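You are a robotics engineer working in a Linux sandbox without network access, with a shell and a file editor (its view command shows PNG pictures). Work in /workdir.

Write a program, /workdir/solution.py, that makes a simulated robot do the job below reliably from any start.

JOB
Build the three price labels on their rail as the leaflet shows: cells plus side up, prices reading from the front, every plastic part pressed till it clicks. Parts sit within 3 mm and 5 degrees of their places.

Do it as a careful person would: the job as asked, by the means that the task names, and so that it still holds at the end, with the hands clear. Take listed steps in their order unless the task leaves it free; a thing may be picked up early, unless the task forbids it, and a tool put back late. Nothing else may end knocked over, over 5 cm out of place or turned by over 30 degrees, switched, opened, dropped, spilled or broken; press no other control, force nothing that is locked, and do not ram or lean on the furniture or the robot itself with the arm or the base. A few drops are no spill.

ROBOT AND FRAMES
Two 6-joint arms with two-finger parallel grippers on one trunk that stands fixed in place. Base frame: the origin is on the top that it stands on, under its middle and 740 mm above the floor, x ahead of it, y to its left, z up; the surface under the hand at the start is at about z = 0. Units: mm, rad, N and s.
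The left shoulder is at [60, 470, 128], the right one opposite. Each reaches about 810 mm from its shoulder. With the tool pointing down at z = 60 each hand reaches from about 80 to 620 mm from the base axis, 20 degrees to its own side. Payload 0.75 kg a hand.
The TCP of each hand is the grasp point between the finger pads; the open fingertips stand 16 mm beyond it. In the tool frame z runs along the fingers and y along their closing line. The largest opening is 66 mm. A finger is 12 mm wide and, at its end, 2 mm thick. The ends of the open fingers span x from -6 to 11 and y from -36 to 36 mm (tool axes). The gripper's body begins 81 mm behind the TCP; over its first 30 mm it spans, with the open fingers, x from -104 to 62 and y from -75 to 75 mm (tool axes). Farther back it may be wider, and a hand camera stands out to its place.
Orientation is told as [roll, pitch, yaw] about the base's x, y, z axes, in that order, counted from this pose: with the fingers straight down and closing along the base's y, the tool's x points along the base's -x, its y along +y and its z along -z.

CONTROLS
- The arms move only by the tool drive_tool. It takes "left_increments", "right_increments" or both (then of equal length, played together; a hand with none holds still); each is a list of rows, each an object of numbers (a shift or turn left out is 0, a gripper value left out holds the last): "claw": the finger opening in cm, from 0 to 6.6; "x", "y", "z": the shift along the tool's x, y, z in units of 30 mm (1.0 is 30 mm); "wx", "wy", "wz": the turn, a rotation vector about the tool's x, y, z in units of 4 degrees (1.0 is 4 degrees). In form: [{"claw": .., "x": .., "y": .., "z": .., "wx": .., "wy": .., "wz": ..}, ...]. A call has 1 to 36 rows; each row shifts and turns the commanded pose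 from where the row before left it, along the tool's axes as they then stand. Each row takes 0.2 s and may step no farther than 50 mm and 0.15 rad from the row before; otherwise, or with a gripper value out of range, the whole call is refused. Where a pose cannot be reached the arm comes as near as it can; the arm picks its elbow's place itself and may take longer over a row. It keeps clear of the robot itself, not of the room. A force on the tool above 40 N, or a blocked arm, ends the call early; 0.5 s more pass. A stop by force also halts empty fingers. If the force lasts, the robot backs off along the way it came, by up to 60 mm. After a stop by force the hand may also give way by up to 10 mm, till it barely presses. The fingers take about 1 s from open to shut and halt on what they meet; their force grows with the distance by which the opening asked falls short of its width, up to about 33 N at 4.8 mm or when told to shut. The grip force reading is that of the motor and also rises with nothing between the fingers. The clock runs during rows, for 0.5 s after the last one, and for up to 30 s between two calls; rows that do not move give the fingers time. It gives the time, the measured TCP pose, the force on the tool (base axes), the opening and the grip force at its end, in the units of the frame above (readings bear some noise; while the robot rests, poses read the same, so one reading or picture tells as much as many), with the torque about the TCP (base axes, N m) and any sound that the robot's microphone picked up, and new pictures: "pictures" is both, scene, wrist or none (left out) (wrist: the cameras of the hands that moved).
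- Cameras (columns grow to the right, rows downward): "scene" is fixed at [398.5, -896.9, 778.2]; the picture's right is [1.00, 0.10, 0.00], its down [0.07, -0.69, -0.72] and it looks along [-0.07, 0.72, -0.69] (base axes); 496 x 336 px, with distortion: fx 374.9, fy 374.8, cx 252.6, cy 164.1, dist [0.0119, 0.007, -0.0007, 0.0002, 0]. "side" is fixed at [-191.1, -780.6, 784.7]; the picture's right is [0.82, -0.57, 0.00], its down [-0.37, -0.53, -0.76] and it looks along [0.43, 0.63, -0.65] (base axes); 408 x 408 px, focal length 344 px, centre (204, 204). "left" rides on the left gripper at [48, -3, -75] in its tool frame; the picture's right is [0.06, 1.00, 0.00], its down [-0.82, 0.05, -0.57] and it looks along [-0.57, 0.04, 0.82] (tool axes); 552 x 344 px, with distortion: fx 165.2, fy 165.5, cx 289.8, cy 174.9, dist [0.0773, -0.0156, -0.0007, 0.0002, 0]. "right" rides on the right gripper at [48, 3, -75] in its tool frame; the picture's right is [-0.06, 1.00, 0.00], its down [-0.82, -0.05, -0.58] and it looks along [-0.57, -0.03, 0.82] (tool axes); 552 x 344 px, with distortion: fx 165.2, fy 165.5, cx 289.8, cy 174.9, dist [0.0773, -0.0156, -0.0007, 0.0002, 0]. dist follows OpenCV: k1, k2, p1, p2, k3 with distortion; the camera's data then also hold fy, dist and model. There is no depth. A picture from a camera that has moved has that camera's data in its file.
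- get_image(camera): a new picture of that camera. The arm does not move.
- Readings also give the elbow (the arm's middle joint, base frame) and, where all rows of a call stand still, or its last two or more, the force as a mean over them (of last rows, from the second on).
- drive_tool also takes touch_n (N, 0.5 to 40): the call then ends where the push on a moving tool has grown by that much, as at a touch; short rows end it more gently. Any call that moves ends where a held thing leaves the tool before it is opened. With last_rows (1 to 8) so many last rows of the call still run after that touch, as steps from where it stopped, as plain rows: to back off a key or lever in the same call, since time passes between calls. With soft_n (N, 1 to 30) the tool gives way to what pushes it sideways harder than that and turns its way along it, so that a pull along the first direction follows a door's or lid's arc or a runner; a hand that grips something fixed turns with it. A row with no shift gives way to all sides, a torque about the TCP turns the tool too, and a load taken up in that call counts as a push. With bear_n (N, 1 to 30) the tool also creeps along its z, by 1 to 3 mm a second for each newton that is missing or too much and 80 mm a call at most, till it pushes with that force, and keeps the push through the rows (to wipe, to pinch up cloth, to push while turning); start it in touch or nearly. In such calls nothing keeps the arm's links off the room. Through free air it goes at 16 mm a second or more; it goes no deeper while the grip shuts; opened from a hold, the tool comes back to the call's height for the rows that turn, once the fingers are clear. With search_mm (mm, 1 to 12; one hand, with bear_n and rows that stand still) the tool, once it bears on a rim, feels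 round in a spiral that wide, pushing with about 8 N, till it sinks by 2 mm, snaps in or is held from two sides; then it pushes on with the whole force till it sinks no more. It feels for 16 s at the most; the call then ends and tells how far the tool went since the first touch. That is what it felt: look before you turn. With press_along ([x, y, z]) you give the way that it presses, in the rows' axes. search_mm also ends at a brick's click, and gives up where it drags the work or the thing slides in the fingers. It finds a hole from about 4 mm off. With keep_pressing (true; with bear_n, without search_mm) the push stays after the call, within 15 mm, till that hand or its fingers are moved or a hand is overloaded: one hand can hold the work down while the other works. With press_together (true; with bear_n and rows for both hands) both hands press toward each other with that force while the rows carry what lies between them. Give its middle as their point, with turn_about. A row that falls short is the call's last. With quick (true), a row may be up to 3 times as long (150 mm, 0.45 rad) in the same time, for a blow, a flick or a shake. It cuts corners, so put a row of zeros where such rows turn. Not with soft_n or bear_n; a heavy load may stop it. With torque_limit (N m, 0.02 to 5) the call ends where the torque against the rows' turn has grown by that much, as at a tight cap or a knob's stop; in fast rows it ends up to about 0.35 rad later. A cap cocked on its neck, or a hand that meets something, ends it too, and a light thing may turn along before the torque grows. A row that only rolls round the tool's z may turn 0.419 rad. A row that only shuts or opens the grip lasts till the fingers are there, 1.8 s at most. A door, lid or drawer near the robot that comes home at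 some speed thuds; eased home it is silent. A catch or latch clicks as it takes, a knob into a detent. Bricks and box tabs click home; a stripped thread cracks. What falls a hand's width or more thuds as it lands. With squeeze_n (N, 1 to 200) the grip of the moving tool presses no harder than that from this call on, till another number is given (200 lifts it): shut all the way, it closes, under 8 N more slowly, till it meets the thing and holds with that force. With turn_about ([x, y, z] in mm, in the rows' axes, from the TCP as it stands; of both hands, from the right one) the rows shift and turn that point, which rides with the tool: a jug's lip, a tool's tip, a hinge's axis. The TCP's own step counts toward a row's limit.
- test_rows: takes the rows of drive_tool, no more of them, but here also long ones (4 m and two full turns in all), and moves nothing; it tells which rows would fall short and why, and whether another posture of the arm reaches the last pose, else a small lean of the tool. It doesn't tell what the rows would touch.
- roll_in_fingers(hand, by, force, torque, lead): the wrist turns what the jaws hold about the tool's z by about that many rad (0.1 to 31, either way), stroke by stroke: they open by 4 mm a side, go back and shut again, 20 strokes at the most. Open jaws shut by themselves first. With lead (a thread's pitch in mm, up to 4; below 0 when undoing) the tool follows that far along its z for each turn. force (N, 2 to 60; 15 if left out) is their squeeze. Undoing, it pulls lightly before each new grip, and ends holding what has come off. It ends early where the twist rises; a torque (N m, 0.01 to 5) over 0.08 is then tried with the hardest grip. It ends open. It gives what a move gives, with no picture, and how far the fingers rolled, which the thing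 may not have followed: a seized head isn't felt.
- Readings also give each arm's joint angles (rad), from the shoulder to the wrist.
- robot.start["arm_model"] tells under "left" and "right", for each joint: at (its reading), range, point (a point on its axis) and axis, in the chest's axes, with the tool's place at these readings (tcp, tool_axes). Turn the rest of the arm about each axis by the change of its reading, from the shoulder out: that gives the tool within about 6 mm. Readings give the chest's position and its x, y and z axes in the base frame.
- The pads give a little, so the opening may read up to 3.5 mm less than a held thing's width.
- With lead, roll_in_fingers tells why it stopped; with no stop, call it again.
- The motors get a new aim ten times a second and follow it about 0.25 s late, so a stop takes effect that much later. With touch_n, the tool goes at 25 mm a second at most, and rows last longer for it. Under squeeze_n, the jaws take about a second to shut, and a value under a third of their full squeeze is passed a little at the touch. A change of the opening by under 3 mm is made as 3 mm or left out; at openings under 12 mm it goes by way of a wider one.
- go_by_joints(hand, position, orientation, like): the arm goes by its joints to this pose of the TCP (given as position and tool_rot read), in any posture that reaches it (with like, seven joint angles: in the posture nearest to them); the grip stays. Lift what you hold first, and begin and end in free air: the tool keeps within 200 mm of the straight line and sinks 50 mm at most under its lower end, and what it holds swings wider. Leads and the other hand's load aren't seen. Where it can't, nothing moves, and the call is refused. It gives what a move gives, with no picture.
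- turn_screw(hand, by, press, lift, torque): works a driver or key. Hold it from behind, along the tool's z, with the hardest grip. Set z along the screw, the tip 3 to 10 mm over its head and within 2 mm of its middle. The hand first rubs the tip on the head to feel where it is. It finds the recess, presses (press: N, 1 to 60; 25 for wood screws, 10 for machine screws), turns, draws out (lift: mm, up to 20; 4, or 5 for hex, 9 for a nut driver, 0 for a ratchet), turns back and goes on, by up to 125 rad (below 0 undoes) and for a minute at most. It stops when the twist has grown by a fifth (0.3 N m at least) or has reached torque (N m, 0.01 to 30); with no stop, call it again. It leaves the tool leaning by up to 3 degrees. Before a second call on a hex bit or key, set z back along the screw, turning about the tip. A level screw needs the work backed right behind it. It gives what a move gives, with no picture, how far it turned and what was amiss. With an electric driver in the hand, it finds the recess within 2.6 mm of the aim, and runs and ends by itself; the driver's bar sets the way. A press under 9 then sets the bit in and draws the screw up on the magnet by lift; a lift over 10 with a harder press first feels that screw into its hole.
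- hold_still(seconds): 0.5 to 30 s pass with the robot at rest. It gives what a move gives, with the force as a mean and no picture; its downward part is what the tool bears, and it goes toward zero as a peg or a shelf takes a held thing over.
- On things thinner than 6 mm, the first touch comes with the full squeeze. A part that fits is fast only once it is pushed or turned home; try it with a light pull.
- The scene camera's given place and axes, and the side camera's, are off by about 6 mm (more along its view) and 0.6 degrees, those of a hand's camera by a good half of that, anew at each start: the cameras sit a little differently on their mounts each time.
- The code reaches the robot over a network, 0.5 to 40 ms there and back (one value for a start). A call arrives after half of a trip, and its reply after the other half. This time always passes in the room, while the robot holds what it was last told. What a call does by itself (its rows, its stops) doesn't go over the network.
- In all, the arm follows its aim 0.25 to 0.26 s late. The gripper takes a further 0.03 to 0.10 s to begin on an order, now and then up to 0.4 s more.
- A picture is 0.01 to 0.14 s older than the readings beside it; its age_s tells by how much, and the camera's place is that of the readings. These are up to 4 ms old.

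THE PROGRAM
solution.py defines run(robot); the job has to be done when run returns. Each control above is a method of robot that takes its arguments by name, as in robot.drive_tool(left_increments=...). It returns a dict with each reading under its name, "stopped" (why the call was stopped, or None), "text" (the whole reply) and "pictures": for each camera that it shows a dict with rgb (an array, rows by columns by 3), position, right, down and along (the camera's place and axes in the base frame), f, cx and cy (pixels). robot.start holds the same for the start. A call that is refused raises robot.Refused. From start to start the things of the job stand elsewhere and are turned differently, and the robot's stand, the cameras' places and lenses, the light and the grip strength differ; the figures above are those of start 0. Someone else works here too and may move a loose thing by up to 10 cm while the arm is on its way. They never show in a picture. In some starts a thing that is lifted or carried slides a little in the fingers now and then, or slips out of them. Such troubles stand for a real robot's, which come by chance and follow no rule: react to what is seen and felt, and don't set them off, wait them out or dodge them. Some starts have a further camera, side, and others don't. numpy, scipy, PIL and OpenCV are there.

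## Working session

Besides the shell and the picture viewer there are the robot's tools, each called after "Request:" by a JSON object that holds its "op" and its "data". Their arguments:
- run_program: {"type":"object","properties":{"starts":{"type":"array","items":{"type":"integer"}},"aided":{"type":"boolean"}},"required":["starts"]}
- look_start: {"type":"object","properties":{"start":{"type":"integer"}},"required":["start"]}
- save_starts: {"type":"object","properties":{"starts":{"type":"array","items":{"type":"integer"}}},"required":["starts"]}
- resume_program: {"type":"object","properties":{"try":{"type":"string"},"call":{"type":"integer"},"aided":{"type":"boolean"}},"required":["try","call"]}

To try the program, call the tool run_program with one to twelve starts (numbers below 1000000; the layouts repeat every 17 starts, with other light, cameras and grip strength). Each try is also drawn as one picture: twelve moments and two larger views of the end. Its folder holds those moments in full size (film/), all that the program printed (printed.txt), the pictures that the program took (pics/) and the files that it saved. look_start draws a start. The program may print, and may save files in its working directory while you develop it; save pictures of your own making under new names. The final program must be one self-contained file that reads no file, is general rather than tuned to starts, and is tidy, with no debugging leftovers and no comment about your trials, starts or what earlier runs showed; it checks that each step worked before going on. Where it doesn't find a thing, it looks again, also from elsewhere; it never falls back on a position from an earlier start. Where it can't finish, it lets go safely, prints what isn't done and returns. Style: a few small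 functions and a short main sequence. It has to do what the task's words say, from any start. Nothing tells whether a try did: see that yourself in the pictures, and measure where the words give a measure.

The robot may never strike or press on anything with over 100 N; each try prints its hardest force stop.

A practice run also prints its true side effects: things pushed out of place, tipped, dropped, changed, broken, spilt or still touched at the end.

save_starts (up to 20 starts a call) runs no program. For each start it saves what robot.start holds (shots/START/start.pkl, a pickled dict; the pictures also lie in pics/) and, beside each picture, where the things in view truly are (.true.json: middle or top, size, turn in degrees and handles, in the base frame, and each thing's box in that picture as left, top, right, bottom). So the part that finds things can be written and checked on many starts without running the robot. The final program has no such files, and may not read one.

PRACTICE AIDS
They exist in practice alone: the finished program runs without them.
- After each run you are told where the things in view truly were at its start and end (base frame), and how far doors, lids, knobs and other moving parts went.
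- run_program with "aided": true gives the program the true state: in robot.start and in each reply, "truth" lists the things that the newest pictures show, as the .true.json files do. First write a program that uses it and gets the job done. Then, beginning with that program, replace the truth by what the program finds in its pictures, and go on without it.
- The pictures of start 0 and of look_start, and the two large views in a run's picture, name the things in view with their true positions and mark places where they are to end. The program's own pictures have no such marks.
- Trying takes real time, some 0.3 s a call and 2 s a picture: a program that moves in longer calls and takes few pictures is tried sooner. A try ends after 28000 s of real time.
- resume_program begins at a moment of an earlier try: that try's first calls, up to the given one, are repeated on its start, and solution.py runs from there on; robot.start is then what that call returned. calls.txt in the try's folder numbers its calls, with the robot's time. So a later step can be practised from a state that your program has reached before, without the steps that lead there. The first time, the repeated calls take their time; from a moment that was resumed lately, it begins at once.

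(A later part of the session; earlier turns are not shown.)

```bash
cd /workdir; cat dev/src/c_hand.py dev/src/d_bench.py
```

```text
# ---------------------------------------------------------------- the arms

TIPS = flat(4, 0, 16)
DOWN = frame([(-1, 0, 0), (0, 1, 0), (0, 0, -1)])
WRIST, REACH = np.array([[-4, 0, -216]]), 588
SAG, PLAY = np.array([0, -18, -8, 0, 0, 0]) / 1e3, np.array([5.5, 11, 7, 1.5, 1.5, 4]) / 1e3
LEARNING, STIFFNESS = np.array([0.1, 0.5, 0.5, 0.1, 0.15, 0.1]), np.array([43, 265, 227, 50, 40, 10]) * 1e3
LEVER, SIDEWAYS, BEARING = np.array([1, 1, 1, 200, 200, 200]), [0, 1, 5], 0.013


class Trouble(Exception):
    """A step did not work."""


class Hand:
    """An arm with its gripper and camera. Its model is corrected from every view of the rail."""

    def __init__(self, robot, side):
        self.robot, self.side, self.sign = robot, side, 1 if side == 'left' else -1
        model, chest = robot.start['arm_model'][side], robot.start['chest position']
        self.zero, self.limits, point, axis = (np.delete(model[k], 2, 0) for k in ('at', 'range', 'point', 'axis'))
        self.twists = np.zeros((6, 4, 4))
        for twist, p, a in zip(self.twists, point + chest, axis / norm(axis, axis=1)[:, None]):
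            twist[:3] = np.c_[np.cross(np.eye(3), a), np.cross(p, a)]
        self.shoulder, self.home = point[1] + chest, frame(model['tool_axes'], np.add(model['tcp'], chest))
        self.errors, self.sightings, self.fix = np.zeros(13), [], np.eye(4)
        self.clicked, self.load, self.origin, self.hold = False, None, None, None
        self.note(robot.start)
        self.aim, self.sag = self.q, SAG
        pic = robot.start['pictures'][side]
        self.mount = inv(self.tool(self.q)) @ frame([pic['right'], pic['down'], pic['along']], pic['position'])
        self.rays, self.table = pixel_rays(pic), np.median(pic['rgb'][:100], (0, 1)) + 8

    def tcp(self, q):
        """The pose that the robot reads at these joint angles, in its base frame."""
        a = (q - self.zero)[..., None, None]
        turns = np.eye(4) + np.sin(a) * self.twists + (1 - np.cos(a)) * (self.twists @ self.twists)
        T = self.home
        for i in range(5, -1, -1):
            T = turns[..., i, :, :] @ T
        return T

    def base(self, errors=None):
        x, y, yaw = (self.errors if errors is None else errors)[:3]
        return flat(x, y, 0, yaw)

    def tool(self, q, errors=None):
        """Where the fingertips truly are. The errors: the base's place, joint offsets, flex, camera turn."""
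        e = self.errors if errors is None else errors
        load = np.sin(q[..., 1:2] + q[..., 2:3] * (0, 0, 1, 0, 0, 0)) * np.r_[0, e[8:10], 0, 0, 0]
        T = self.base(e) @ self.tcp(q + np.r_[0, e[3:8]] + load) @ TIPS @ pose(r=e[10:])
        return self.fix @ T if errors is None else T

    def jacobian(self, q, model):
        T = model(q[..., None, :] + np.eye(7, 6, -1) * 1e-5)
        return T[..., 0, :, :], np.swapaxes(gap(T[..., :1, :, :], T[..., 1:, :, :]), -1, -2) / 1e-5

    def solve(self, goal, q=None):
        """The joint angles for a pose, or a stack of them, and how far they miss it."""
        fresh = q is None
        if fresh:
            way = (inv(self.base()) @ goal)[..., :3, 3] - self.shoulder
            q = np.zeros(way.shape[:-1] + (6,)) + (0, 0.2, 1.4, 0, 1.5, 0)
            q[..., 0] = -self.sign * np.arctan2(way[..., 1], way[..., 0])
            q[..., 5] = gap(self.tool(q), goal)[..., 5] * np.sign(self.jacobian(self.q, self.tcp)[1][5, 5])
        for _ in range(25):
            T, J = self.jacobian(q, self.tool)
            miss, J = gap(T, goal) * LEVER, J * LEVER[:, None]
            if abs(miss).max() < 0.02:
                break
            Jt = np.swapaxes(J, -1, -2)
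            step = np.linalg.solve(Jt @ J + 30 * np.eye(6), Jt @ miss[..., None])[..., 0]
            q = q + step / np.maximum(1, abs(step).max(-1, keepdims=True) / 0.4)
            q[..., :5] = np.clip(q[..., :5], *self.limits[:5].T)
        if fresh:
            q[..., 5] = (q[..., 5] + np.pi) % (2 * np.pi) - np.pi
        return q, norm(miss, axis=-1)

    def note(self, reply):
        """Takes in a reply; the joint readings are coarse and are refined by the position reading."""
        self.reply, self.opening = reply, reply[self.side + '_grip_width']
        self.clicked |= any(sound in reply.get('heard', '') for sound in ('snap', 'click'))
        q = np.delete(reply[self.side + '_joint angles'], 2)
        T, J = self.jacobian(q, self.tcp)
        self.q = q + np.linalg.pinv(J[:3]) @ gap(T, pose(reply[self.side + '_position']))[:3]

    def calibrate_mount(self, views):
        """Places the camera against the fingertips, which all its pictures show."""
        view = View(self, dict(views[0].pic, rgb=np.percentile([v.rgb for v in views], 75, axis=0)))
        view.place, view.clear = self.mount, np.ones_like(view.clear)
        tips = shape([], [line(*finger(self.opening, side)[i:i + 2], 1.5) for side in (-1, 1) for i in (0, 2, 3)])
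        found = view.best_fit(tips, np.eye(4), (4, 4, 4, 1e-4, 1e-4, 1e-4), 8, (14, 10, 6, 3, 2))
        self.mount = inv(found.pose) @ self.mount
        return found.share > 0.7

    def calibrate(self, view, rail):
        """Learns from a fit of the rail, and makes the model true for this very place."""
        if not self.sightings:
            self.errors[:3] = gap(rail.pose, self.base())[[0, 1, 5]]
        true = inv(rail.pose) @ view.place @ inv(self.mount)
        nudge = np.eye(6) * 1e-5
        carry = gap(true, pose(nudge[:, :3], nudge[:, 3:]) @ true).T / 1e-5
        spread = carry @ inv(rail.info + np.eye(6) * 1e-3) @ carry.T + np.diag(0.4 / LEVER) ** 2
        self.sightings.append((view.q, true, inv(np.linalg.cholesky(spread))))
        q, tools, weights = map(np.array, zip(*self.sightings))
        usual = np.r_[1e3, 1e3, 10, 0.01, 0.01, 0.04, 0.04, 0.04, 0.008, 0.008, 0.005, 0.005, 0.005]
        self.errors = least_squares(
            lambda e: np.r_[(weights @ gap(tools, self.tool(q, e))[..., None]).ravel(), e / usual],
            self.errors, method='lm', x_scale='jac').x
        self.fix = true @ inv(self.tool(view.q, self.errors))
        view.place = true @ self.mount

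    def here(self):
        return self.tool(self.q)

    def look(self):
        return View(self, self.drive([self.aim], pictures='wrist')['pictures'][self.side])

    def reset_aim(self):
        """Sets the robot's aim outright, since rows only tell steps from it."""
        self.aim = self.q + self.sag
        T = self.tcp(self.aim) @ DOWN
        angles = Rotation.from_matrix(T[:3, :3]).as_euler('xyz')
        with suppress(self.robot.Refused):
            self.note(self.robot.go_by_joints(hand=self.side, position=T[:3, 3].tolist(), orientation=angles.tolist(),
                                              like=self.reply[self.side + '_joint angles']))

    def rows(self, aims):
        T = self.tcp(np.array([self.aim, *aims]))
        steps = gap(T[:-1], T[1:]) / np.repeat([30, np.radians(4)], 3)
        return [dict(zip(('x', 'y', 'z', 'wx', 'wy', 'wz'), step.tolist())) for step in steps]

    def can_follow(self, path):
        return 'short' not in self.robot.test_rows(**{self.side + '_increments': self.rows(path + self.sag)})['text']

    def drive(self, aims, claw=None, **options):
        """Plays joint aims as rows, and returns the reply."""
        for i in range(0, len(aims), 36):
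            rows = [row if claw is None else dict(row, claw=claw) for row in self.rows(aims[i:i + 36])]
            self.note(self.robot.drive_tool(**{self.side + '_increments': rows}, **options))
            self.aim = aims[i:i + 36][-1]
            if self.reply['stopped']:
                why = self.reply['stopped']
                self.reset_aim()
                raise Trouble(why)
        return self.reply

    def grip(self, shut):
        self.drive([self.aim] * 7, 0 if shut else 6.6)

    def follow(self, path, stride=30):
        """Goes along joint angles. While a joint moves, its aim leads it by what friction and weight take."""
        path = np.array([self.q, *path])
        T = self.tcp(path)
        steps = gap(T[:-1], T[1:])
        cost = np.r_[0, np.cumsum(np.maximum(norm(steps[:, :3], axis=1) / stride, norm(steps[:, 3:], axis=1) / 0.1))]
        marks = np.linspace(0, cost[-1], 2 + int(cost[-1]))
        aims, way, last = [], np.zeros(6), self.q
        for q in np.array([np.interp(marks[1:], cost, angles) for angles in path.T]).T:
            moves = abs(q - last) > 8e-4
            way[moves] = np.sign(q - last)[moves]
            aims += [] if aims else [last + self.sag + way * PLAY]
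            last = np.where(moves, q, last)
            aims.append(last + self.sag + way * PLAY)
        self.drive(aims + [aims[-1], last + self.sag])
        self.sag = np.clip(self.sag + LEARNING * (last - self.q) * (way != 0), SAG - 0.025, SAG + 0.025)

    def straight(self, goal, stride=10):
        here = self.here()
        step = gap(here, goal) * np.linspace(0, 1, 9)[1:, None]
        self.follow(self.solve(here @ pose(step[:, :3], step[:, 3:]), np.tile(self.q, (8, 1)))[0], stride)

    def rise(self, height):
        self.straight(self.in_reach(above(self.here(), height)))

    def error(self, goal):
        """What is left to go and how each joint moves the tool, both in the rail's axes."""
        T, J = self.jacobian(self.q, self.tool)
        to_world = np.kron(np.eye(2), T[:3, :3])
        return to_world @ gap(T, goal), to_world @ J

    def settle(self, goal, within=0.8):
        """Goes to a pose close by. The last bit is left to the wrist, whose joints stick least."""
        for _ in range(12):
            miss, J = self.error(goal)
            if norm(miss[:2]) > 2.5 or abs(miss[2]) > 1 or norm(miss[3:5]) > 0.02:
                self.straight(goal)
            elif norm(miss[:2]) > within or abs(miss[5]) > 0.008:
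                turn = np.r_[0, 0, 0, np.linalg.solve(J[SIDEWAYS, 3:], miss[SIDEWAYS])]
                aim = self.q + turn + self.sag
                self.drive([aim + (0, 0, 0, 0, 0, 0.008), aim + PLAY * np.clip(turn / 0.003, -1, 1)])
            else:
                return
        if norm(self.error(goal)[0][:3]) > 3:
            raise Trouble('something is in the way')

    def lower(self, goal, within, patience):
        """Feels its way down: the shoulder bears lightly while the wrist steers. Returns the height left."""
        stalls = 0
        for _ in range(40):
            miss, J = self.error(goal)
            if -miss[2] < within or stalls > patience:
                break
            step = (1.5 if norm(miss[:2]) < 1 else 0.5) / -J[2, 1]
            moving = self.q[1] + self.sag[1] + PLAY[1]
            aim = self.aim + np.r_[0, 0, 0, np.linalg.solve(J[SIDEWAYS, 3:], (miss - J[:, 1] * step)[SIDEWAYS]) / 2]
            aim[1] = np.clip(aim[1] + step, moving - 0.003, moving + BEARING)
            stalls = stalls + 1 if aim[1] == moving + BEARING else 0
            self.drive([aim] * 2)
        return -self.error(goal)[0][2]

    def slide(self, goal):
        """Pushes sideways toward a pose, softly, by the wrist, while the shoulder bears lightly."""
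        miss, J = self.error(goal)
        aim = self.aim + np.r_[0, 0, 0, np.linalg.solve(J[SIDEWAYS, 3:], miss[SIDEWAYS])]
        aim[1] = self.q[1] + self.sag[1] + PLAY[1] + BEARING / 3
        self.drive(np.linspace(self.aim, aim, 7)[1:])

    def press(self, most):
        """Presses straight down, ever harder, till there is a click or this force."""
        start, give = self.aim, -self.error(self.here())[1][2] / STIFFNESS
        for force in range(3, most + 1, 3):
            if self.clicked or norm(self.reply[self.side + '_force']) > 34:
                break
            self.drive([start + give * force] * 3)
        return self.clicked

    def relax(self):
        self.drive(np.linspace(self.aim, self.q + self.sag, 5)[1:])

    def in_reach(self, T):
        """The poses drawn toward the shoulder as far as the arm's length demands."""
        arm = self.arm(T)
        most = np.sqrt(REACH ** 2 - arm[..., 2:] ** 2)
        return pose(arm * (1, 1, 0) * np.minimum(0, most / norm(arm[..., :2], axis=-1, keepdims=True) - 1)) @ T

    def arm(self, T):
        """The way from the shoulder to the wrist."""
        return apply(T, WRIST)[..., 0, :] - apply(self.base(), self.shoulder[None])[0]

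    def route(self, goal, height=0, bulge=0):
        """Poses that go up to a height, across in a bow and down to the goal, and joint angles close to them."""
        t = np.r_[np.zeros(3), np.linspace(0, 1, 24), np.ones(3)][:, None]
        q = self.q + t * (self.solve(goal)[0] - self.q)
        T = self.tool(q)
        spin = np.diff(np.unwrap(np.arctan2(T[:, 1, 1], T[:, 0, 1]))).sum()
        lean = gap(T[0], flat(yaw=-spin) @ goal)[3:]
        T[:, :3, :3] = (pose(r=t * (0, 0, spin)) @ T[0] @ pose(r=t * lean))[:, :3, :3]
        low = T[[0, -1], 2, 3]
        T[:, 2, 3] = np.interp(np.arange(30), (0, 3, 26, 29), (low[0], *np.maximum(low, height), low[1]))
        out = self.arm(T)[:, :2]
        T[:, :2, 3] += bulge * np.sin(np.pi * t) * out / norm(out, axis=1, keepdims=True)
        return np.array([T[0], *self.in_reach(T[1:-1]), goal]), q


# ---------------------------------------------------------------- the table

SURVEY = np.array([(330, 450, 250, 0, -0.25, 0), (300, 450, 250, 0, 0.1, 0), (220, 450, 250, 0, 0.35, 0),
                   (150, 260, 200, 0, 0.1, 0), (190, 170, 250, -0.2, 0.25, 0), (260, 120, 250, -0.3, 0, 0),
                   (360, 140, 250, -0.2, -0.3, 0)])
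ROOM, VOXEL = (np.arange(-480, 481, 12), np.arange(-900, 901, 12), np.arange(0, 270, 22)), np.array([12, 12, 22])
BODY = np.vstack([lattice((-108, -25, 58), (-75, 0, 75), [-97]), lattice([0], (-55, 55), [-45]),
                  lattice((-45, 45), (-33, 33), [5])])
FOOTPRINT = lattice(range(-40, 41, 16), range(-50, 51, 20), [0])
LEANS = np.arange(-3, 4) * 0.15
WORLD = np.eye(4)


def grasp(kind, turn, lean):
    """The tool in a part's frame: closing across it, turned about the upright, leaning along it."""
    return flat(0, 0, kind.grip + 5 * abs(np.sin(lean)), np.pi / 2 + turn) @ DOWN @ pose(r=(0, lean, 0))


def sample(grid, points):
    return ndimage.map_coordinates(grid, np.moveaxis((points - lattice(*[r[:1] for r in ROOM])) / VOXEL, -1, 0),
                                   order=1, mode='nearest')


class Bench:
    """What is known of the table: where parts lie, what is built, and where there is free room."""

    def __init__(self, robot):
        self.hands = [Hand(robot, side) for side in ('left', 'right')]
        self.leads, self.built, self.surveys = {kind.name: [] for kind in KINDS}, [(WORLD, RAIL)], 0
        self.free = np.zeros([len(r) for r in ROOM], bool)
        self.seen, self.clutter, self.active = self.free.copy(), self.free * 0.0, None

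    # ---- looking

    def align(self, view, cover=()):
        """Corrects the arm's model by the rail and what is built on it, if the picture shows them well."""
        hand, work, fits = view.hand, assembly(self.built), []
        if hand.sightings:
            fits.append(view.best_fit(work, WORLD, (2, 2, 2, 0.008, 0.008, 0.008), 3, solids=cover))
        if not (fits and fits[0].share > 0.75):
            fits += [view.best_fit(work, T, (8, 8, 12, 0.05, 0.05, 0.02), 10, (12, 8, 5, 3, 2, 2), cover)
                     for T in view.rails()]
        rail = max(fits, key=lambda fit: fit.count, default=None)
        view.railfit = rail; view.work = work
        if rail and rail.count > 120 and rail.share > 0.62:
            hand.calibrate(view, rail)
            view.aligned = True

    def look(self, hand, cover=()):
        view = hand.look()
        self.align(view, cover)
        return view

    def map_room(self, views):
        """Room is free where the table was seen through it; clutter is what stands up from the rest."""
        for view in views:
            self.free |= view.shows(view.masks['table'], WORLD, lattice(*ROOM)).reshape(self.free.shape)
            self.seen |= view.shows(view.clear, WORLD, lattice(*ROOM)).reshape(self.free.shape)
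        solid = self.seen & ~self.free
        solid[np.ix_(abs(ROOM[0] + 5) < 60, abs(ROOM[1]) < 210)] = False
        for i in range(1, solid.shape[2]):
            solid[..., i] = ndimage.binary_dilation(solid[..., i - 1]) & ~self.free[..., i]
        solid[..., :2] = solid[..., 2:3]
        self.clutter = ndimage.gaussian_filter(solid * 1.0, (1.2, 1.2, 0.5))

    def loose(self, view, kind, heights, tilt=0.005):
        """The parts in a picture that are not yet built in."""
        return [fit for fit in view.find(kind, heights, tilt)
                if not any(solid is kind.shape and apart(T, fit.pose) < 15 for T, solid in self.built)]

    def gather(self, views):
        """Notes the parts that were seen well, or several times."""
        for kind in KINDS:
            fits = [fit for view in views for fit in self.loose(view, kind, [0, 16][:1 + (kind is COIN_CELL)])]
            self.leads[kind.name] = leads = []
            for fit in sorted(fits, key=lambda fit: -fit.count * fit.share ** 3):
                support = sum(other.share - 0.5 for other in fits if apart(fit.pose, other.pose) < 20)
                if support > 0.27 and all(apart(fit.pose, T) > 25 for T in leads):
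                    leads.append(fit.pose)

    def scan(self, hand):
        """Pictures of one side of the table, each time from other places."""
        views, rng = [], np.random.default_rng(self.surveys)
        for place in SURVEY:
            if self.surveys:
                place = place + rng.uniform(-1, 1, 6) * (40, 60, 20, 0.1, 0.1, 0.9) - (0, 0, 40, 0, 0, 0)
            place = place * (1, hand.sign, 1, hand.sign, 1, 1)
            with suppress(Trouble):
                self.travel(hand, hand.base() @ pose(place[:3], place[3:]) @ DOWN, 240)
                views.append(hand.look())
        if not hand.sightings and hand.calibrate_mount(views):
            for view in views:
                view.interpret()
                self.align(view)
                hand.fix = WORLD
            for y, yaw in ((80, 0), (120, -1.5)) if hand.sightings else ():
                self.travel(hand, hand.in_reach(flat(-20, hand.sign * y, 100, hand.sign * yaw) @ DOWN), 100)
                views.append(self.look(hand))
        return views

    def survey(self):
        views = [view for hand in self.hands for view in self.scan(hand)]
        self.surveys += 1
        if not all(hand.sightings for hand in self.hands):
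            raise Trouble('the rail was not found')
        for view in views:
            view.hand.fix = WORLD
            view.interpret()
        self.map_room(views)
        self.gather(views)
        print('SURVEY', {k: [np.round(T[:3, 3]).tolist() for T in v] for k, v in self.leads.items() if v})
        checkpoint(self.hands[0].robot, self, 'survey%d' % self.surveys)

    # ---- planning

    def danger(self, T):
        return sample(self.clutter, apply(T, BODY)).sum(-1)

    def strain(self, hand, T):
        """The cost of tool poses: the arm stretched, the wrist rolled far, the hand near something."""
        arm = hand.arm(T)
        reach = norm(arm + (0, 0, 15), axis=-1)
        square = (arm[..., 0] * T[..., 1, 1] - arm[..., 1] * T[..., 0, 1]) / norm(arm[..., :2], axis=-1)
        return (np.interp(reach, (150, 230, 560, REACH, REACH + 1), (3, 0, 0, 1, 100))
                + np.interp(square, (-0.97, -0.9, 1), (100, 0.6, 0)) + self.danger(T))

    def way(self, hand, goal, least=0):
        """The joint angles along the safest, lowest route that the arm can follow."""
        if self.active is not hand:
            self.park()
        routes = [(height / 25 + abs(bulge) / 50, *hand.route(goal, max(least, height), bulge))
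                  for height in (60, 120, 200) for bulge in (0, -60, -130, 60)]
        for _, poses, q in sorted(routes, key=lambda route: route[0] + self.danger(route[1]).sum())[:6]:
            path, miss = hand.solve(poses, q)
            if miss.max() < 2 and hand.can_follow(path):
                return path

    def spots(self):
        """Free places on the table where a part can be set down."""
        x, y, yaw = lattice(range(-260, 200, 20), range(-300, 301, 25), np.arange(12) * np.pi / 6).T
        places = pose(np.c_[x, y, 0 * x], np.outer(yaw, (0, 0, 1)))
        taken = [apart(places, T) < 90 for leads in self.leads.values() for T in leads]
        return places[(sample(self.free * 1.0, apply(places, FOOTPRINT)).min(-1) > 0.9) & ~np.any(taken, 0)]

    def plan(self, kind, T, seat):
        """The hand and hold for a part, and its seat, or else a spot from which the seat can be reached."""
        turns = np.arange(4) * np.pi / 2 if kind is END_CAP else (0, np.pi)
        grips = list(product(self.hands, turns, LEANS))
        seats = [seat @ flat(yaw=turn) for turn in kind.turns]
        places = np.array([T, *seats, *self.spots()])
        cost = np.array([self.strain(hand, places @ grasp(kind, turn, lean)) + 8 * lean ** 2 + abs(lean)
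                         for hand, turn, lean in grips])
        ends = np.s_[1:1 + len(seats)]
        cost[[abs(np.sin(turn)) > 0.5 for _, turn, _ in grips], ends] = 100
        onward = (cost + cost[:, ends].min(1, keepdims=True)).min(0) + 5 + apart(places, T) / 400
        onward[apart(places, T) < 40], onward[ends] = 100, 0
        total = cost[:, :1] + cost + onward
        for _ in range(40):
            i, j = np.unravel_index(total.argmin(), total.shape)
            hand, hold = grips[i][0], grasp(kind, *grips[i][1:])
            if total[i, j] >= 100:
                break
            if self.way(hand, T @ hold) is None:
                total[i] = 100
            elif self.way(hand, places[j] @ hold) is None:
                total[i, apart(places, places[j]) < 30] = 100
            else:
                print('  plan', kind.name, hand.side, np.round(grips[i][1:], 2), 'seat' if j <= len(seats) else places[j][:2, 3], round(total[i, j], 1))
                return hand, hold, places[j]
        raise Trouble('it is out of reach')

    # ---- moving

    def travel(self, hand, goal, least=0):
        hand.fix = WORLD
        hand.reset_aim()
        path = self.way(hand, goal, least)
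        if path is None:
            raise Trouble('there is no clear way')
        self.active = hand
        hand.follow(path)

    def park(self):
        if self.active:
            self.travel(self.active, self.active.base() @ flat(250, self.active.sign * 470, 250) @ DOWN, 240)
        self.active = None
```

```bash
cd /workdir; cat dev/src/e_job.py; cat dev/rec.py dev/tm.py dev/tv.py dev/ed.py
```

```text
# ---------------------------------------------------------------- the job

def nearest_turn(kind, T, like):
    """Of the poses that a part shows alike, the one most like the given one."""
    if kind is COIN_CELL:
        return flat(*T[:3, 3])
    return min((T @ flat(yaw=turn) for turn in kind.turns), key=lambda U: abs(gap(like, U)[5]))


def sight(bench, hand, kind, lead):
    """Looks for a part where it was last seen, and notes what lies there now."""
    view = bench.look(hand)
    found = [nearest_turn(kind, fit.pose, lead) for fit in bench.loose(view, kind, (0, 16, 27), 0.03)
             if apart(fit.pose, lead) < 160]
    bench.leads[kind.name] = found + [T for T in bench.leads[kind.name]
                                      if all(apart(T, U) > 22 for U in (lead, *found))]
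    trace('sight', view, kind, found, lead)
    for T in found:
        if apart(T, lead) < 20 and abs(gap(lead, T)[5]) < 0.2:
            return T
    raise Trouble('it is not as it was last seen')


def check_hold(bench, hand):
    """Sees how the part sits in the fingers now. The height of a small part cannot be judged there."""
    kind, fits = hand.load, []
    view = bench.look(hand, [(hand.here() @ inv(hand.hold), kind.shape)])
    rise = 2 if kind.size[1] > 50 else 0.3
    for slack, tries in (1, 4), (4, 20):
        doubt = abs(np.array([(3 * slack, 0.4, rise * slack), (0.01, 0.06 * slack, 0.01)]) @ hand.hold[:3, :3].T)
        fits.append(view.best_fit(kind.shape, hand.here() @ inv(hand.hold), doubt.ravel(), tries, (6, 4, 3, 2, 1.5)))
        if fits[0].share > 0.75:
            break
    fit = max(fits, key=lambda fit: fit.snug)
    trace('hold', view, hand.load, [fit.pose], hand.here() @ inv(hand.hold), fit)
    if hand.opening < 15 or fit.share < 0.5:
        raise Trouble('it is not held well')
    hand.hold = inv(fit.pose) @ hand.here()


def take(bench, kind, seat):
    """Picks up a part. Returns the hand, and the place that the part is to go to."""
    if not bench.leads[kind.name]:
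        bench.survey()
    if not bench.leads[kind.name]:
        raise Trouble('it was not found')
    lead = bench.leads[kind.name].pop(np.argmax([T[1, 3] for T in bench.leads[kind.name]]))
    hand, hold, goal = bench.plan(kind, lead, seat)
    bench.travel(hand, hand.in_reach(above(lead @ hold, 60)))
    T = sight(bench, hand, kind, lead)
    hand.straight(hand.in_reach(above(T @ hold, 24)))
    T = sight(bench, hand, kind, T)
    hand.settle(T @ hold)
    hand.grip(True)
    bench.leads[kind.name] = [U for U in bench.leads[kind.name] if apart(T, U) > 22]
    hand.load, hand.origin, hand.hold = kind, T, inv(T) @ hand.here()
    hand.hold = pose(-hand.hold[:3, 1] * (hand.hold[:3, 1] @ hand.hold[:3, 3])) @ hand.hold
    hand.rise(40)
    check_hold(bench, hand)
    return hand, goal


def let_go(hand):
    hand.relax()
    hand.grip(False)
    hand.load = None
    hand.rise(45)


def set_down(bench, hand, spot):
    """Puts the held part down gently."""
    bench.travel(hand, hand.in_reach(above(spot @ hand.hold, 30)))
    hand.straight(above(spot @ hand.hold, 14))
    hand.lower(spot @ hand.hold, -12, 0)
    bench.leads[hand.load.name].append(spot)
    let_go(hand)


def line_up(bench, hand, place):
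    """Brings the held part right over a place."""
    check_hold(bench, hand)
    hand.settle(above(place @ hand.hold, 11))
    check_hold(bench, hand)
    hand.settle(above(place @ hand.hold, 10), 0.6)


def lay_in(bench, hand, seat):
    """Puts a cell's low edge in its well, slides it to the wall and presses the high edge down."""
    entry = seat @ pose((0, -1.5 * hand.sign, 2), (-0.17 * hand.sign, 0, 0))
    line_up(bench, hand, entry)
    left = hand.lower(entry @ hand.hold, 1, 0)
    print('  lowered', round(left, 1), fmt(seat, hand.here() @ inv(hand.hold)), hand.reply[hand.side + '_force'])
    if left > 2.4:
        return False
    for push in (7, 9, 11):
        hand.relax()
        hand.slide(flat(y=push * hand.sign) @ entry @ hand.hold)
        hand.press(12)
        print('  pressed', fmt(seat, hand.here() @ inv(hand.hold)), hand.reply[hand.side + '_force'])
        if (hand.here() @ inv(hand.hold))[2, 3] < seat[2, 3] + 1.7:
            break
    return True


def snap_on(bench, hand, seat):
    """Feels a plastic part onto its seat and presses it till it clicks."""
    line_up(bench, hand, seat)
    left = hand.lower(seat @ hand.hold, 2.8, 2)
    print('  lowered', round(left, 1), fmt(seat, hand.here() @ inv(hand.hold)), hand.reply[hand.side + '_force'])
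    home = left < 4.5 and hand.press(33) or hand.clicked
    print('  pressed', home, fmt(seat, hand.here() @ inv(hand.hold)), hand.reply[hand.side + '_force'])
    return home


def insert(bench, hand, seat):
    """Puts the held part in its seat, trying a little to each side if it catches, and lets go."""
    bench.travel(hand, hand.in_reach(above(seat @ hand.hold, 28)))
    hand.clicked = False
    for shift in 0, 0, 1.2, -1.2:
        if (lay_in if hand.load is COIN_CELL else snap_on)(bench, hand, flat(y=shift) @ seat):
            return let_go(hand)
        hand.relax()
        hand.rise(25)
    raise Trouble('it does not go in')


def check_seat(bench, hand, kind, seat):
    """Sees that the part sits in its place."""
    for _ in range(2):
        view = bench.look(hand, [(seat, kind.shape)])
        fit = view.best_fit(kind.shape, seat, (1.5, 1.5, 1 if kind.size[1] > 50 else 0.3, 0.02, 0.02, 0.02), 3, (5, 3, 2, 2))
        trace('seat', view, kind, [fit.pose], seat, fit); truth(hand, kind, seat)
        off = gap(seat, fit.pose)
        if fit.share > 0.5 and norm(off[:3]) < 2.4 - 0.9 * (kind is COIN_CELL) and norm(off[3:]) < 0.07 and view.looks_like(kind, fit.pose):
            return
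        hand.rise(25)
    bench.leads[kind.name].append(seat)
    raise Trouble('it does not sit right')


def recover(bench):
    """Puts back what the hand still holds, or else notes where it was lost."""
    hand = bench.active
    if hand and hand.load and hand.opening > 15:
        with suppress(Trouble):
            set_down(bench, hand, hand.origin)
    if hand and hand.load:
        bench.leads[hand.load.name].append(flat(*hand.here()[:2, 3]))
        with suppress(Trouble):
            if hand.opening > 15:
                hand.lower(above(hand.here(), -60), 0, 0)
            let_go(hand)


def install(bench, kind, seat):
    """Brings a part to its seat, by way of the table if need be. Returns whether that worked."""
    for _ in range(10):
        try:
            hand, goal = take(bench, kind, seat)
            if apart(goal, seat) > 1:
                set_down(bench, hand, goal)
                continue
            insert(bench, hand, goal)
            check_seat(bench, hand, kind, goal)
            bench.built.append((seat, kind.shape))
            return True
        except Trouble as why:
            print(f'{kind.name}: {why}')
            recover(bench)
    return False


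def steps():
    backs = {colour: flat(0, y, BAR_TOP - BACK_CHANNEL) for colour, y in SLOTS.items()}
    return ([(BACKS[colour], T) for colour, T in backs.items()]
            + [(COIN_CELL, T @ flat(0, y, BACK_SEAT)) for T in backs.values() for y in (WELL_Y, -WELL_Y)]
            + [(DISPLAYS[colour], above(T, BACK_SEAT)) for colour, T in backs.items()]
            + [(END_CAP, flat(0, y, BAR_TOP)) for y in (POST_Y, -POST_Y)])


def main(robot, first=0, last=14, bench=None):
    if bench is None:
        bench = Bench(robot)
        for bench.active in bench.hands:
            bench.park()
    todo = steps()[first:last]
    while todo and install(bench, *todo[0]):
        todo.pop(0)
        checkpoint(robot, bench, 's%d' % (last - len(todo)))
    for kind, seat in todo:
        print(f'Not done: {kind.name} at {seat[1, 3]:.0f} mm along the rail')
    with suppress(Trouble):
        bench.park()
    return todo
"""dev only: records the calls"""
import pickle, numpy as np, re, time
np.set_printoptions(precision=2,suppress=True,linewidth=200)
class Rec:
    def __init__(s,robot): s.robot=robot; s.start=robot.start; s.Refused=robot.Refused; s.log=[]; s.n0=0; s.first=robot.start
    def __getattr__(s,name):
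        f=getattr(s.robot,name)
        def g(**kw):
            r=f(**kw); s.log.append((name,kw,r))
            extra=[l for l in r.get('text','').split('\n') if not re.match(r'(left|right)[_ ]|chest|time_s',l)]
            if extra and name!='test_rows': print('   #%d'%(s.n0+len(s.log)),name,' | '.join(extra)[:400])
            return r
        return g
    def save(s): pickle.dump((s.start,s.log),open('log.pkl','wb'))
import copy,os
def checkpoint(robot,bench,name,**extra):
    hs=[(h.robot,h.rays) for h in bench.hands]
    for h in bench.hands: h.robot=h.rays=None
    n=getattr(robot,'n0',0)+len(robot.log)
    pickle.dump((bench,extra,n,getattr(robot,'first',robot.start)),open(f'ck_{name}.pkl','wb')); print('CHECKPOINT',name,n)
    for h,(a,b) in zip(bench.hands,hs): h.robot,h.rays=a,b
def restore(robot,run,name):
    import core
    bench,extra,robot.n0,robot.first=pickle.load(open(f'/workdir/runs/{run}/ck_{name}.pkl','rb'))
    for h in bench.hands: h.robot=robot; h.rays=core.pixel_rays(robot.first['pictures'][h.side]); h.note(robot.start)
    return bench,extra
def show(name,v,items,solids=(),scale=2):
    import off,cv2
    cv2.imwrite(name+'.png',off.draw(v,items,scale,solids))
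def fmt(A,B):
    import core
    return core.gap(A,B)*[1,1,1,57.3,57.3,57.3]
NT=[0]
def trace(tag,v,kind,found,ref,fit=None):
    import core,off,cv2
    h=v.hand; n=h.robot.n0+len(h.robot.log); r=getattr(v,'railfit',None)
    rs=' rail %s %.2f/%d'%(fmt(np.eye(4),r.pose),r.share,r.count) if getattr(v,'aligned',0) else ' norail'+(' %.2f/%d'%(r.share,r.count) if r else '')
    near=sorted(found,key=lambda T:core.apart(T,ref))[:1]
    print('  #%d'%n,tag,h.side[0],len(found),*[fmt(ref,T) for T in near],'%.2f/%d'%(fit.share,fit.count) if fit else '','w%.1f'%h.opening,rs)
    items=[(T,kind.shape,(0,255,0)) for T in found]+([(np.eye(4),getattr(v,'work',core.RAIL),(0,0,255))] if getattr(v,'aligned',0) else [])
    cv2.imwrite('t%04d_%s.jpg'%(n,tag),off.draw(v,items,2,[(T,kind.shape) for T in found]))
    pickle.dump((tag,kind.name,found,ref,v.place,v.opening,v.pic,h.side,h.mount,h.table,h.hold),open('t%04d.pkl'%n,'wb'))
def truth(hand,kind,seat):
    t=[x for x in hand.reply.get('truth',[]) if kind.name.split()[-1] in x['name'] and 'holder' not in x['name']]
    p=hand.reply[hand.side+'_position']
    if t: x=min(t,key=lambda x:np.hypot(x['centre'][0]-p[0],x['centre'][1]-p[1])); print('  TRUTH',x['centre'],x['yaw'],x['tilt'],x['foot_top_z'])
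"""montage of trace pictures: tm.py run n n n ..."""
import sys,glob,cv2,numpy as np
run=glob.glob('/workdir/runs/%03d_*'%int(sys.argv[1]))[0] if '_' not in sys.argv[1] else '/workdir/runs/'+sys.argv[1]
ims=[]
for n in sys.argv[2:]:
    im=cv2.imread(glob.glob(run+'/t%04d_*.jpg'%int(n))[0])[:560,200:960]; cv2.putText(im,n,(5,25),0,.8,(0,255,255),2); ims.append(im)
if len(ims)>2 and len(ims)%2: ims.append(ims[0]*0)
cv2.imwrite('/workdir/v/a.png',np.vstack([np.hstack(ims[i:i+2]) for i in range(0,len(ims),2)]))
"""dev: views from trace pickles"""
import pickle,types,numpy as np,sys
sys.path.insert(0,'/workdir/dev')
import core
from core import *
np.set_printoptions(precision=2,suppress=True,linewidth=200)
R={}
def load(path):
    tag,kind,found,ref,place,opening,pic,side,mount,table,hold=pickle.load(open(path,'rb'))
    if pic['f'] not in R: R[pic['f']]=pixel_rays(pic)
    h=types.SimpleNamespace(q=None,opening=opening,mount=mount,table=table,rays=R[pic['f']],side=side,hold=hold,tool=lambda q:place@inv(mount))
    v=View(h,pic); v.tag,v.kind,v.found,v.ref=tag,kind,found,ref
    return v
def parfit(make,p0,names,obs,sig,iters=4,reach=2):
    """obs: (view, T, solids, doubt). Fits shape parameters and a small pose change per observation."""
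    p=np.array(p0,float); Ts=[o[1] for o in obs]
    for it in range(iters):
        m=make(*p); ms=[make(*(p+d)) for d in np.eye(len(p))*1e-3]
        n=len(p)+6*len(obs); H=np.zeros((n,n)); g=np.zeros(n); res=[]
        for k,(v,T0,solids,doubt) in enumerate(obs):
            T=Ts[k]; at=v.project(T,m.points); al=v.project(T,m.points+m.tangents*.1)-at
            use=v.in_sight(T,m.points,[(T,m),*solids])&(norm(al,axis=1)>.015)
            if use.sum()<10: continue
            nr=al[use,::-1]*(-1,1)/norm(al[use],axis=1)[:,None]; off,st=v.edges(at[use],nr,reach); P=m.points[use]
            base=(at[use]*nr).sum(1); J=np.zeros((use.sum(),n))
            for i,mm in enumerate(ms): J[:,i]=((v.project(T,mm.points[use])*nr).sum(1)-base)/1e-3
            sl=np.array([((v.project(T,P+d)*nr).sum(1)-base)/.01 for d in np.eye(3)*.01]).T
            s=slice(len(p)+6*k,len(p)+6*k+6); J[:,s]=np.c_[sl,np.cross(P,sl)]
            w=np.minimum(st/20,1)/(1+(off/.4)**2); H+=J.T@(J*w[:,None]); g+=J.T@(w*off); res+=list(off[st>8])
            H[s,s]+=np.diag(1/np.square(doubt)); g[s]-=gap(T0,T)/np.square(doubt)
        H[:len(p),:len(p)]+=np.diag(1/np.square(sig)); g[:len(p)]-=(p-p0)/np.square(sig)
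        d=np.linalg.solve(H+1e-9*np.eye(n),g); p+=d[:len(p)]
        Ts=[T@pose(e[:3],e[3:]) for T,e in zip(Ts,d[len(p):].reshape(-1,6))]
    print('median resid',np.median(np.abs(res)),len(res)); sd=np.sqrt(np.diag(inv(H+1e-9*np.eye(n))))
    print(' '.join('%s=%.2f(%.2f)'%x for x in zip(names,p,sd)))
    return p,Ts
A,B,C,D,E=['/workdir/dev/src/%s.py'%n for n in 'a_geo b_see c_hand d_bench e_job'.split()]
def sub(f,a,b):
    s=open(f).read(); assert s.count(a)==1,(f,a,s.count(a)); open(f,'w').write(s.replace(a,b))
def between(f,a,b,new):
    s=open(f).read(); i=s.index(a); j=s.index(b,i+1) if b else len(s); open(f,'w').write(s[:i]+new+s[j:])
```

```bash
cd /workdir; python dev/tm.py 029_start2 145 215 285 92; ls runs/029_start2 | head -50; sed -n 1,200p runs/029_start2/out.txt | cut -c1-200 | head -60
```

```text
calls.txt
ck_s1.pkl
ck_s2.pkl
ck_s3.pkl
ck_s4.pkl
ck_s5.pkl
ck_s6.pkl
ck_s7.pkl
ck_s8.pkl
ck_survey1.pkl
ck_survey2.pkl
ck_survey3.pkl
ck_survey4.pkl
film
film.png
log.pkl
out.txt
pics
printed.txt
solution.py
t0090.pkl
t0090_sight.jpg
t0092.pkl
t0092_sight.jpg
t0098.pkl
t0098_hold.jpg
t0102.pkl
t0102_hold.jpg
t0109.pkl
t0109_hold.jpg
t0134.pkl
t0134_seat.jpg
t0143.pkl
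t0143_sight.jpg
t0145.pkl
t0145_sight.jpg
t0213.pkl
t0213_sight.jpg
t0215.pkl
t0215_sight.jpg
t0283.pkl
t0283_sight.jpg
t0285.pkl
t0285_sight.jpg
t0353.pkl
t0353_sight.jpg
t0355.pkl
t0355_sight.jpg
t0362.pkl
t0362_hold.jpg
SURVEY {'blue back': [[-78.0, 364.0, -1.0]], 'pink back': [[33.0, 294.0, -0.0]], 'orange back': [[-157.0, 188.0, -2.0]], 'blue display': [[89.0, -187.0, 1.0]], 'pink display': [[-43.0, -347.0, -1.0]],
CHECKPOINT survey1 81
  plan blue back left [ 3.14 -0.15] seat 0.7
  #90 sight l 1 [-0.53 -3.2  -1.37 -1.97  0.23 -0.34]  w65.9  rail [-1.29  0.14  1.27 -0.09 -0.14 -0.09] 0.84/529
  #92 sight l 1 [-0.47  0.76  2.23  3.7   0.05  0.22]  w65.9  rail [-0.02 -1.09 -0.59 -0.08  0.   -0.06] 0.88/477
  #98 hold l 1 [-0.06  1.12  1.05 -1.66 -0.1  -0.16] 0.86/237 w49.0  rail [ 0.44 -0.01  0.75 -0.12 -0.09 -0.02] 0.93/277
  #102 hold l 1 [-0.03 -0.06 -0.1  -0.1  -0.    0.02] 0.89/246 w49.0  rail [-0.01 -0.08 -0.49  0.    0.24 -0.11] 0.95/392
  #109 hold l 1 [ 0.   -0.09 -0.09 -0.13 -0.    0.05] 0.89/245 w49.0  rail [-0.2   0.16  0.09 -0.02  0.05 -0.04] 0.94/397
  lowered 2.8 [0.21 0.36 2.78 0.39 0.1  0.09] [-3.1, 5.4, -0.6]
   #130 drive_tool heard: snap
  pressed True [ 0.   -0.4  -0.01  0.47  0.11  0.03] [0.5, -1.8, 17.2]
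  #134 seat l 1 [ 0.13 -0.14 -0.19 -0.18 -0.03 -0.12] 0.89/258 w65.9  rail [0.19 0.16 0.14 0.05 0.01 0.02] 0.97/522
CHECKPOINT s1 134
  plan pink back right [ 0.   -0.45] seat 5.3
  #143 sight r 1 [ 0.91  1.23 -0.49 -1.14 -0.7  -0.25]  w65.9  norail 0.00/0
  #145 sight r 0  w65.9  norail 0.00/0
pink back: it is not as it was last seen
SURVEY {'pink back': [[33.0, 293.0, -1.0]], 'orange back': [[-157.0, 188.0, -2.0]], 'blue display': [[88.0, -188.0, -1.0]], 'pink display': [[-43.0, -348.0, -2.0]], 'orange display': [[188.0, -307.0, 
CHECKPOINT survey2 207
  plan pink back right [ 0.   -0.45] seat 5.2
  #213 sight r 1 [ 0.53  2.61  0.48 -1.14 -0.26  0.01]  w65.9  norail 0.00/0
  #215 sight r 0  w65.9  norail 0.00/0
pink back: it is not as it was last seen
SURVEY {'pink back': [[33.0, 295.0, -1.0]], 'blue display': [[88.0, -185.0, 1.0]], 'pink display': [[-43.0, -345.0, 1.0]], 'orange display': [[188.0, -308.0, 1.0]], 'end cap': [[98.0, 54.0, 0.0], [100
CHECKPOINT survey3 277
  plan pink back right [ 0.   -0.45] seat 5.3
  #283 sight r 1 [ 0.52  0.6   0.52 -1.13 -0.26 -0.15]  w65.9  norail 0.00/0
  #285 sight r 0  w65.9  norail 0.00/0
pink back: it is not as it was last seen
SURVEY {'pink back': [[34.0, 296.0, -2.0]], 'orange back': [[-157.0, 188.0, 0.0]], 'blue display': [[89.0, -187.0, 0.0]], 'pink display': [[-43.0, -347.0, -1.0]], 'orange display': [[187.0, -308.0, 0.
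CHECKPOINT survey4 347
  plan pink back right [3.14 0.45] seat 5.5
  #353 sight r 1 [-2.38 -1.79  0.2  -0.45 -0.34  0.11]  w65.9  rail [ 1.07  0.91  1.65 -0.12 -0.14 -0.12] 0.86/291
  #355 sight r 1 [ 0.17 -0.13  0.03  0.27  0.16 -0.06]  w65.9  norail 0.89/116
  #362 hold r 1 [-0.05 -0.22  0.29 -0.12  0.05 -0.03] 0.89/235 w49.0  rail [ 0.19  0.13  0.69 -0.12 -0.04  0.09] 0.91/162
  #366 hold r 1 [ 0.16 -0.08  0.06 -0.   -0.21 -0.02] 0.88/231 w49.0  rail [-0.07 -1.35 -0.77  0.31  0.08  0.01] 0.92/352
  #374 hold r 1 [-0.02  0.01 -0.02  0.04 -0.09  0.01] 0.86/227 w49.0  rail [-0.1  -0.21  0.22 -0.13  0.07  0.05] 0.92/341
  lowered 1.6 [ 0.03  0.49  1.61  0.64 -0.27  0.05] [-1.2, -1.2, 2.3]
   #399 drive_tool heard: snap
  pressed True [ 0.01  0.45 -0.2   0.54 -0.21  0.01] [-0.7, -2.0, 19.3]
  #403 seat r 1 [-0.03 -0.04 -0.33 -0.46  0.08 -0.02] 0.82/227 w65.9  rail [-0.41  0.3   0.11 -0.09 -0.02  0.04] 0.95/603
CHECKPOINT s2 403
  plan orange back right [0. 0.] seat 0.2
  #409 sight r 1 [-1.33  0.77 -0.6   0.04 -0.11 -0.03]  w65.9  rail [-0.3  -0.7  -1.15 -0.22 -0.14  0.03] 0.81/155
  #411 sight r 1 [ 0.02 -0.01  0.09  0.15  0.17 -0.06]  w65.9  norail 0.86/60
  #417 hold r 1 [-0.09 -0.43  0.59 -0.08  0.01 -0.03] 0.92/216 w49.0  norail 0.86/85
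  #421 hold r 1 [ 0.02  0.03 -0.04  0.13 -0.07 -0.03] 0.91/213 w49.0  rail [ 0.61 -0.76  0.61 -0.04 -0.22 -0.08] 0.85/560
  #425 hold r 1 [ 0.01 -0.02  0.01 -0.03 -0.04 -0.02] 0.91/214 w49.0  rail [ 0.15  0.43 -0.17  0.1  -0.15  0.06] 0.87/643
  lowered 1.6 [-0.24 -0.73  1.65 -0.79  0.69 -0.02] [-2.6, -1.7, 2.6]
   #441 drive_tool heard: snap
  pressed True [-0.14 -0.33  0.14 -0.8   0.77  0.13] [0.3, 1.9, 19.3]
  #445 seat r 1 [ 0.13  0.1  -0.3  -0.17 -0.35  0.19] 0.95/264 w65.9  rail [-0.19 -0.23  0.22 -0.02  0.25 -0.02] 0.90/835
CHECKPOINT s3 445
  plan cell right [0. 0.] seat 0.1
  #451 sight r 2 [-1.01  0.82  0.51 -0.01 -0.01 -0.  ]  w65.9  rail [-0.03  0.36 -0.52 -0.07 -0.4   0.13] 0.88/401
  #453 sight r 1 [-0.09 -0.01  0.55  0.    0.    0.  ]  w65.9  rail [ 0.11 -0.58 -0.09  0.03 -0.2  -0.09] 0.81/245
  #458 hold r 1 [ 0.07 -0.39  0.01  0.78  0.05  0.  ] 0.94/29 w23.0  rail [-0.12  0.06 -0.26  0.   -0.17 -0.09] 0.79/368
  #462 hold r 1 [ 0.11 -0.12  0.01  0.18  0.04 -0.  ] 0.97/30 w23.0  rail [ 0.38 -0.39 -0.12 -0.12  0.12  0.06] 0.87/260
  #468 hold r 1 [ 0.08  0.12 -0.   -0.59  0.08  0.  ] 1.00/31 w23.0  rail [-0.2  -0.1  -0.   -0.18  0.08 -0.01] 0.83/200
  lowered 0.9 [ 0.07  1.5   2.94  8.94  0.18 -0.06] [-0.9, -4.2, 8.0]
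```

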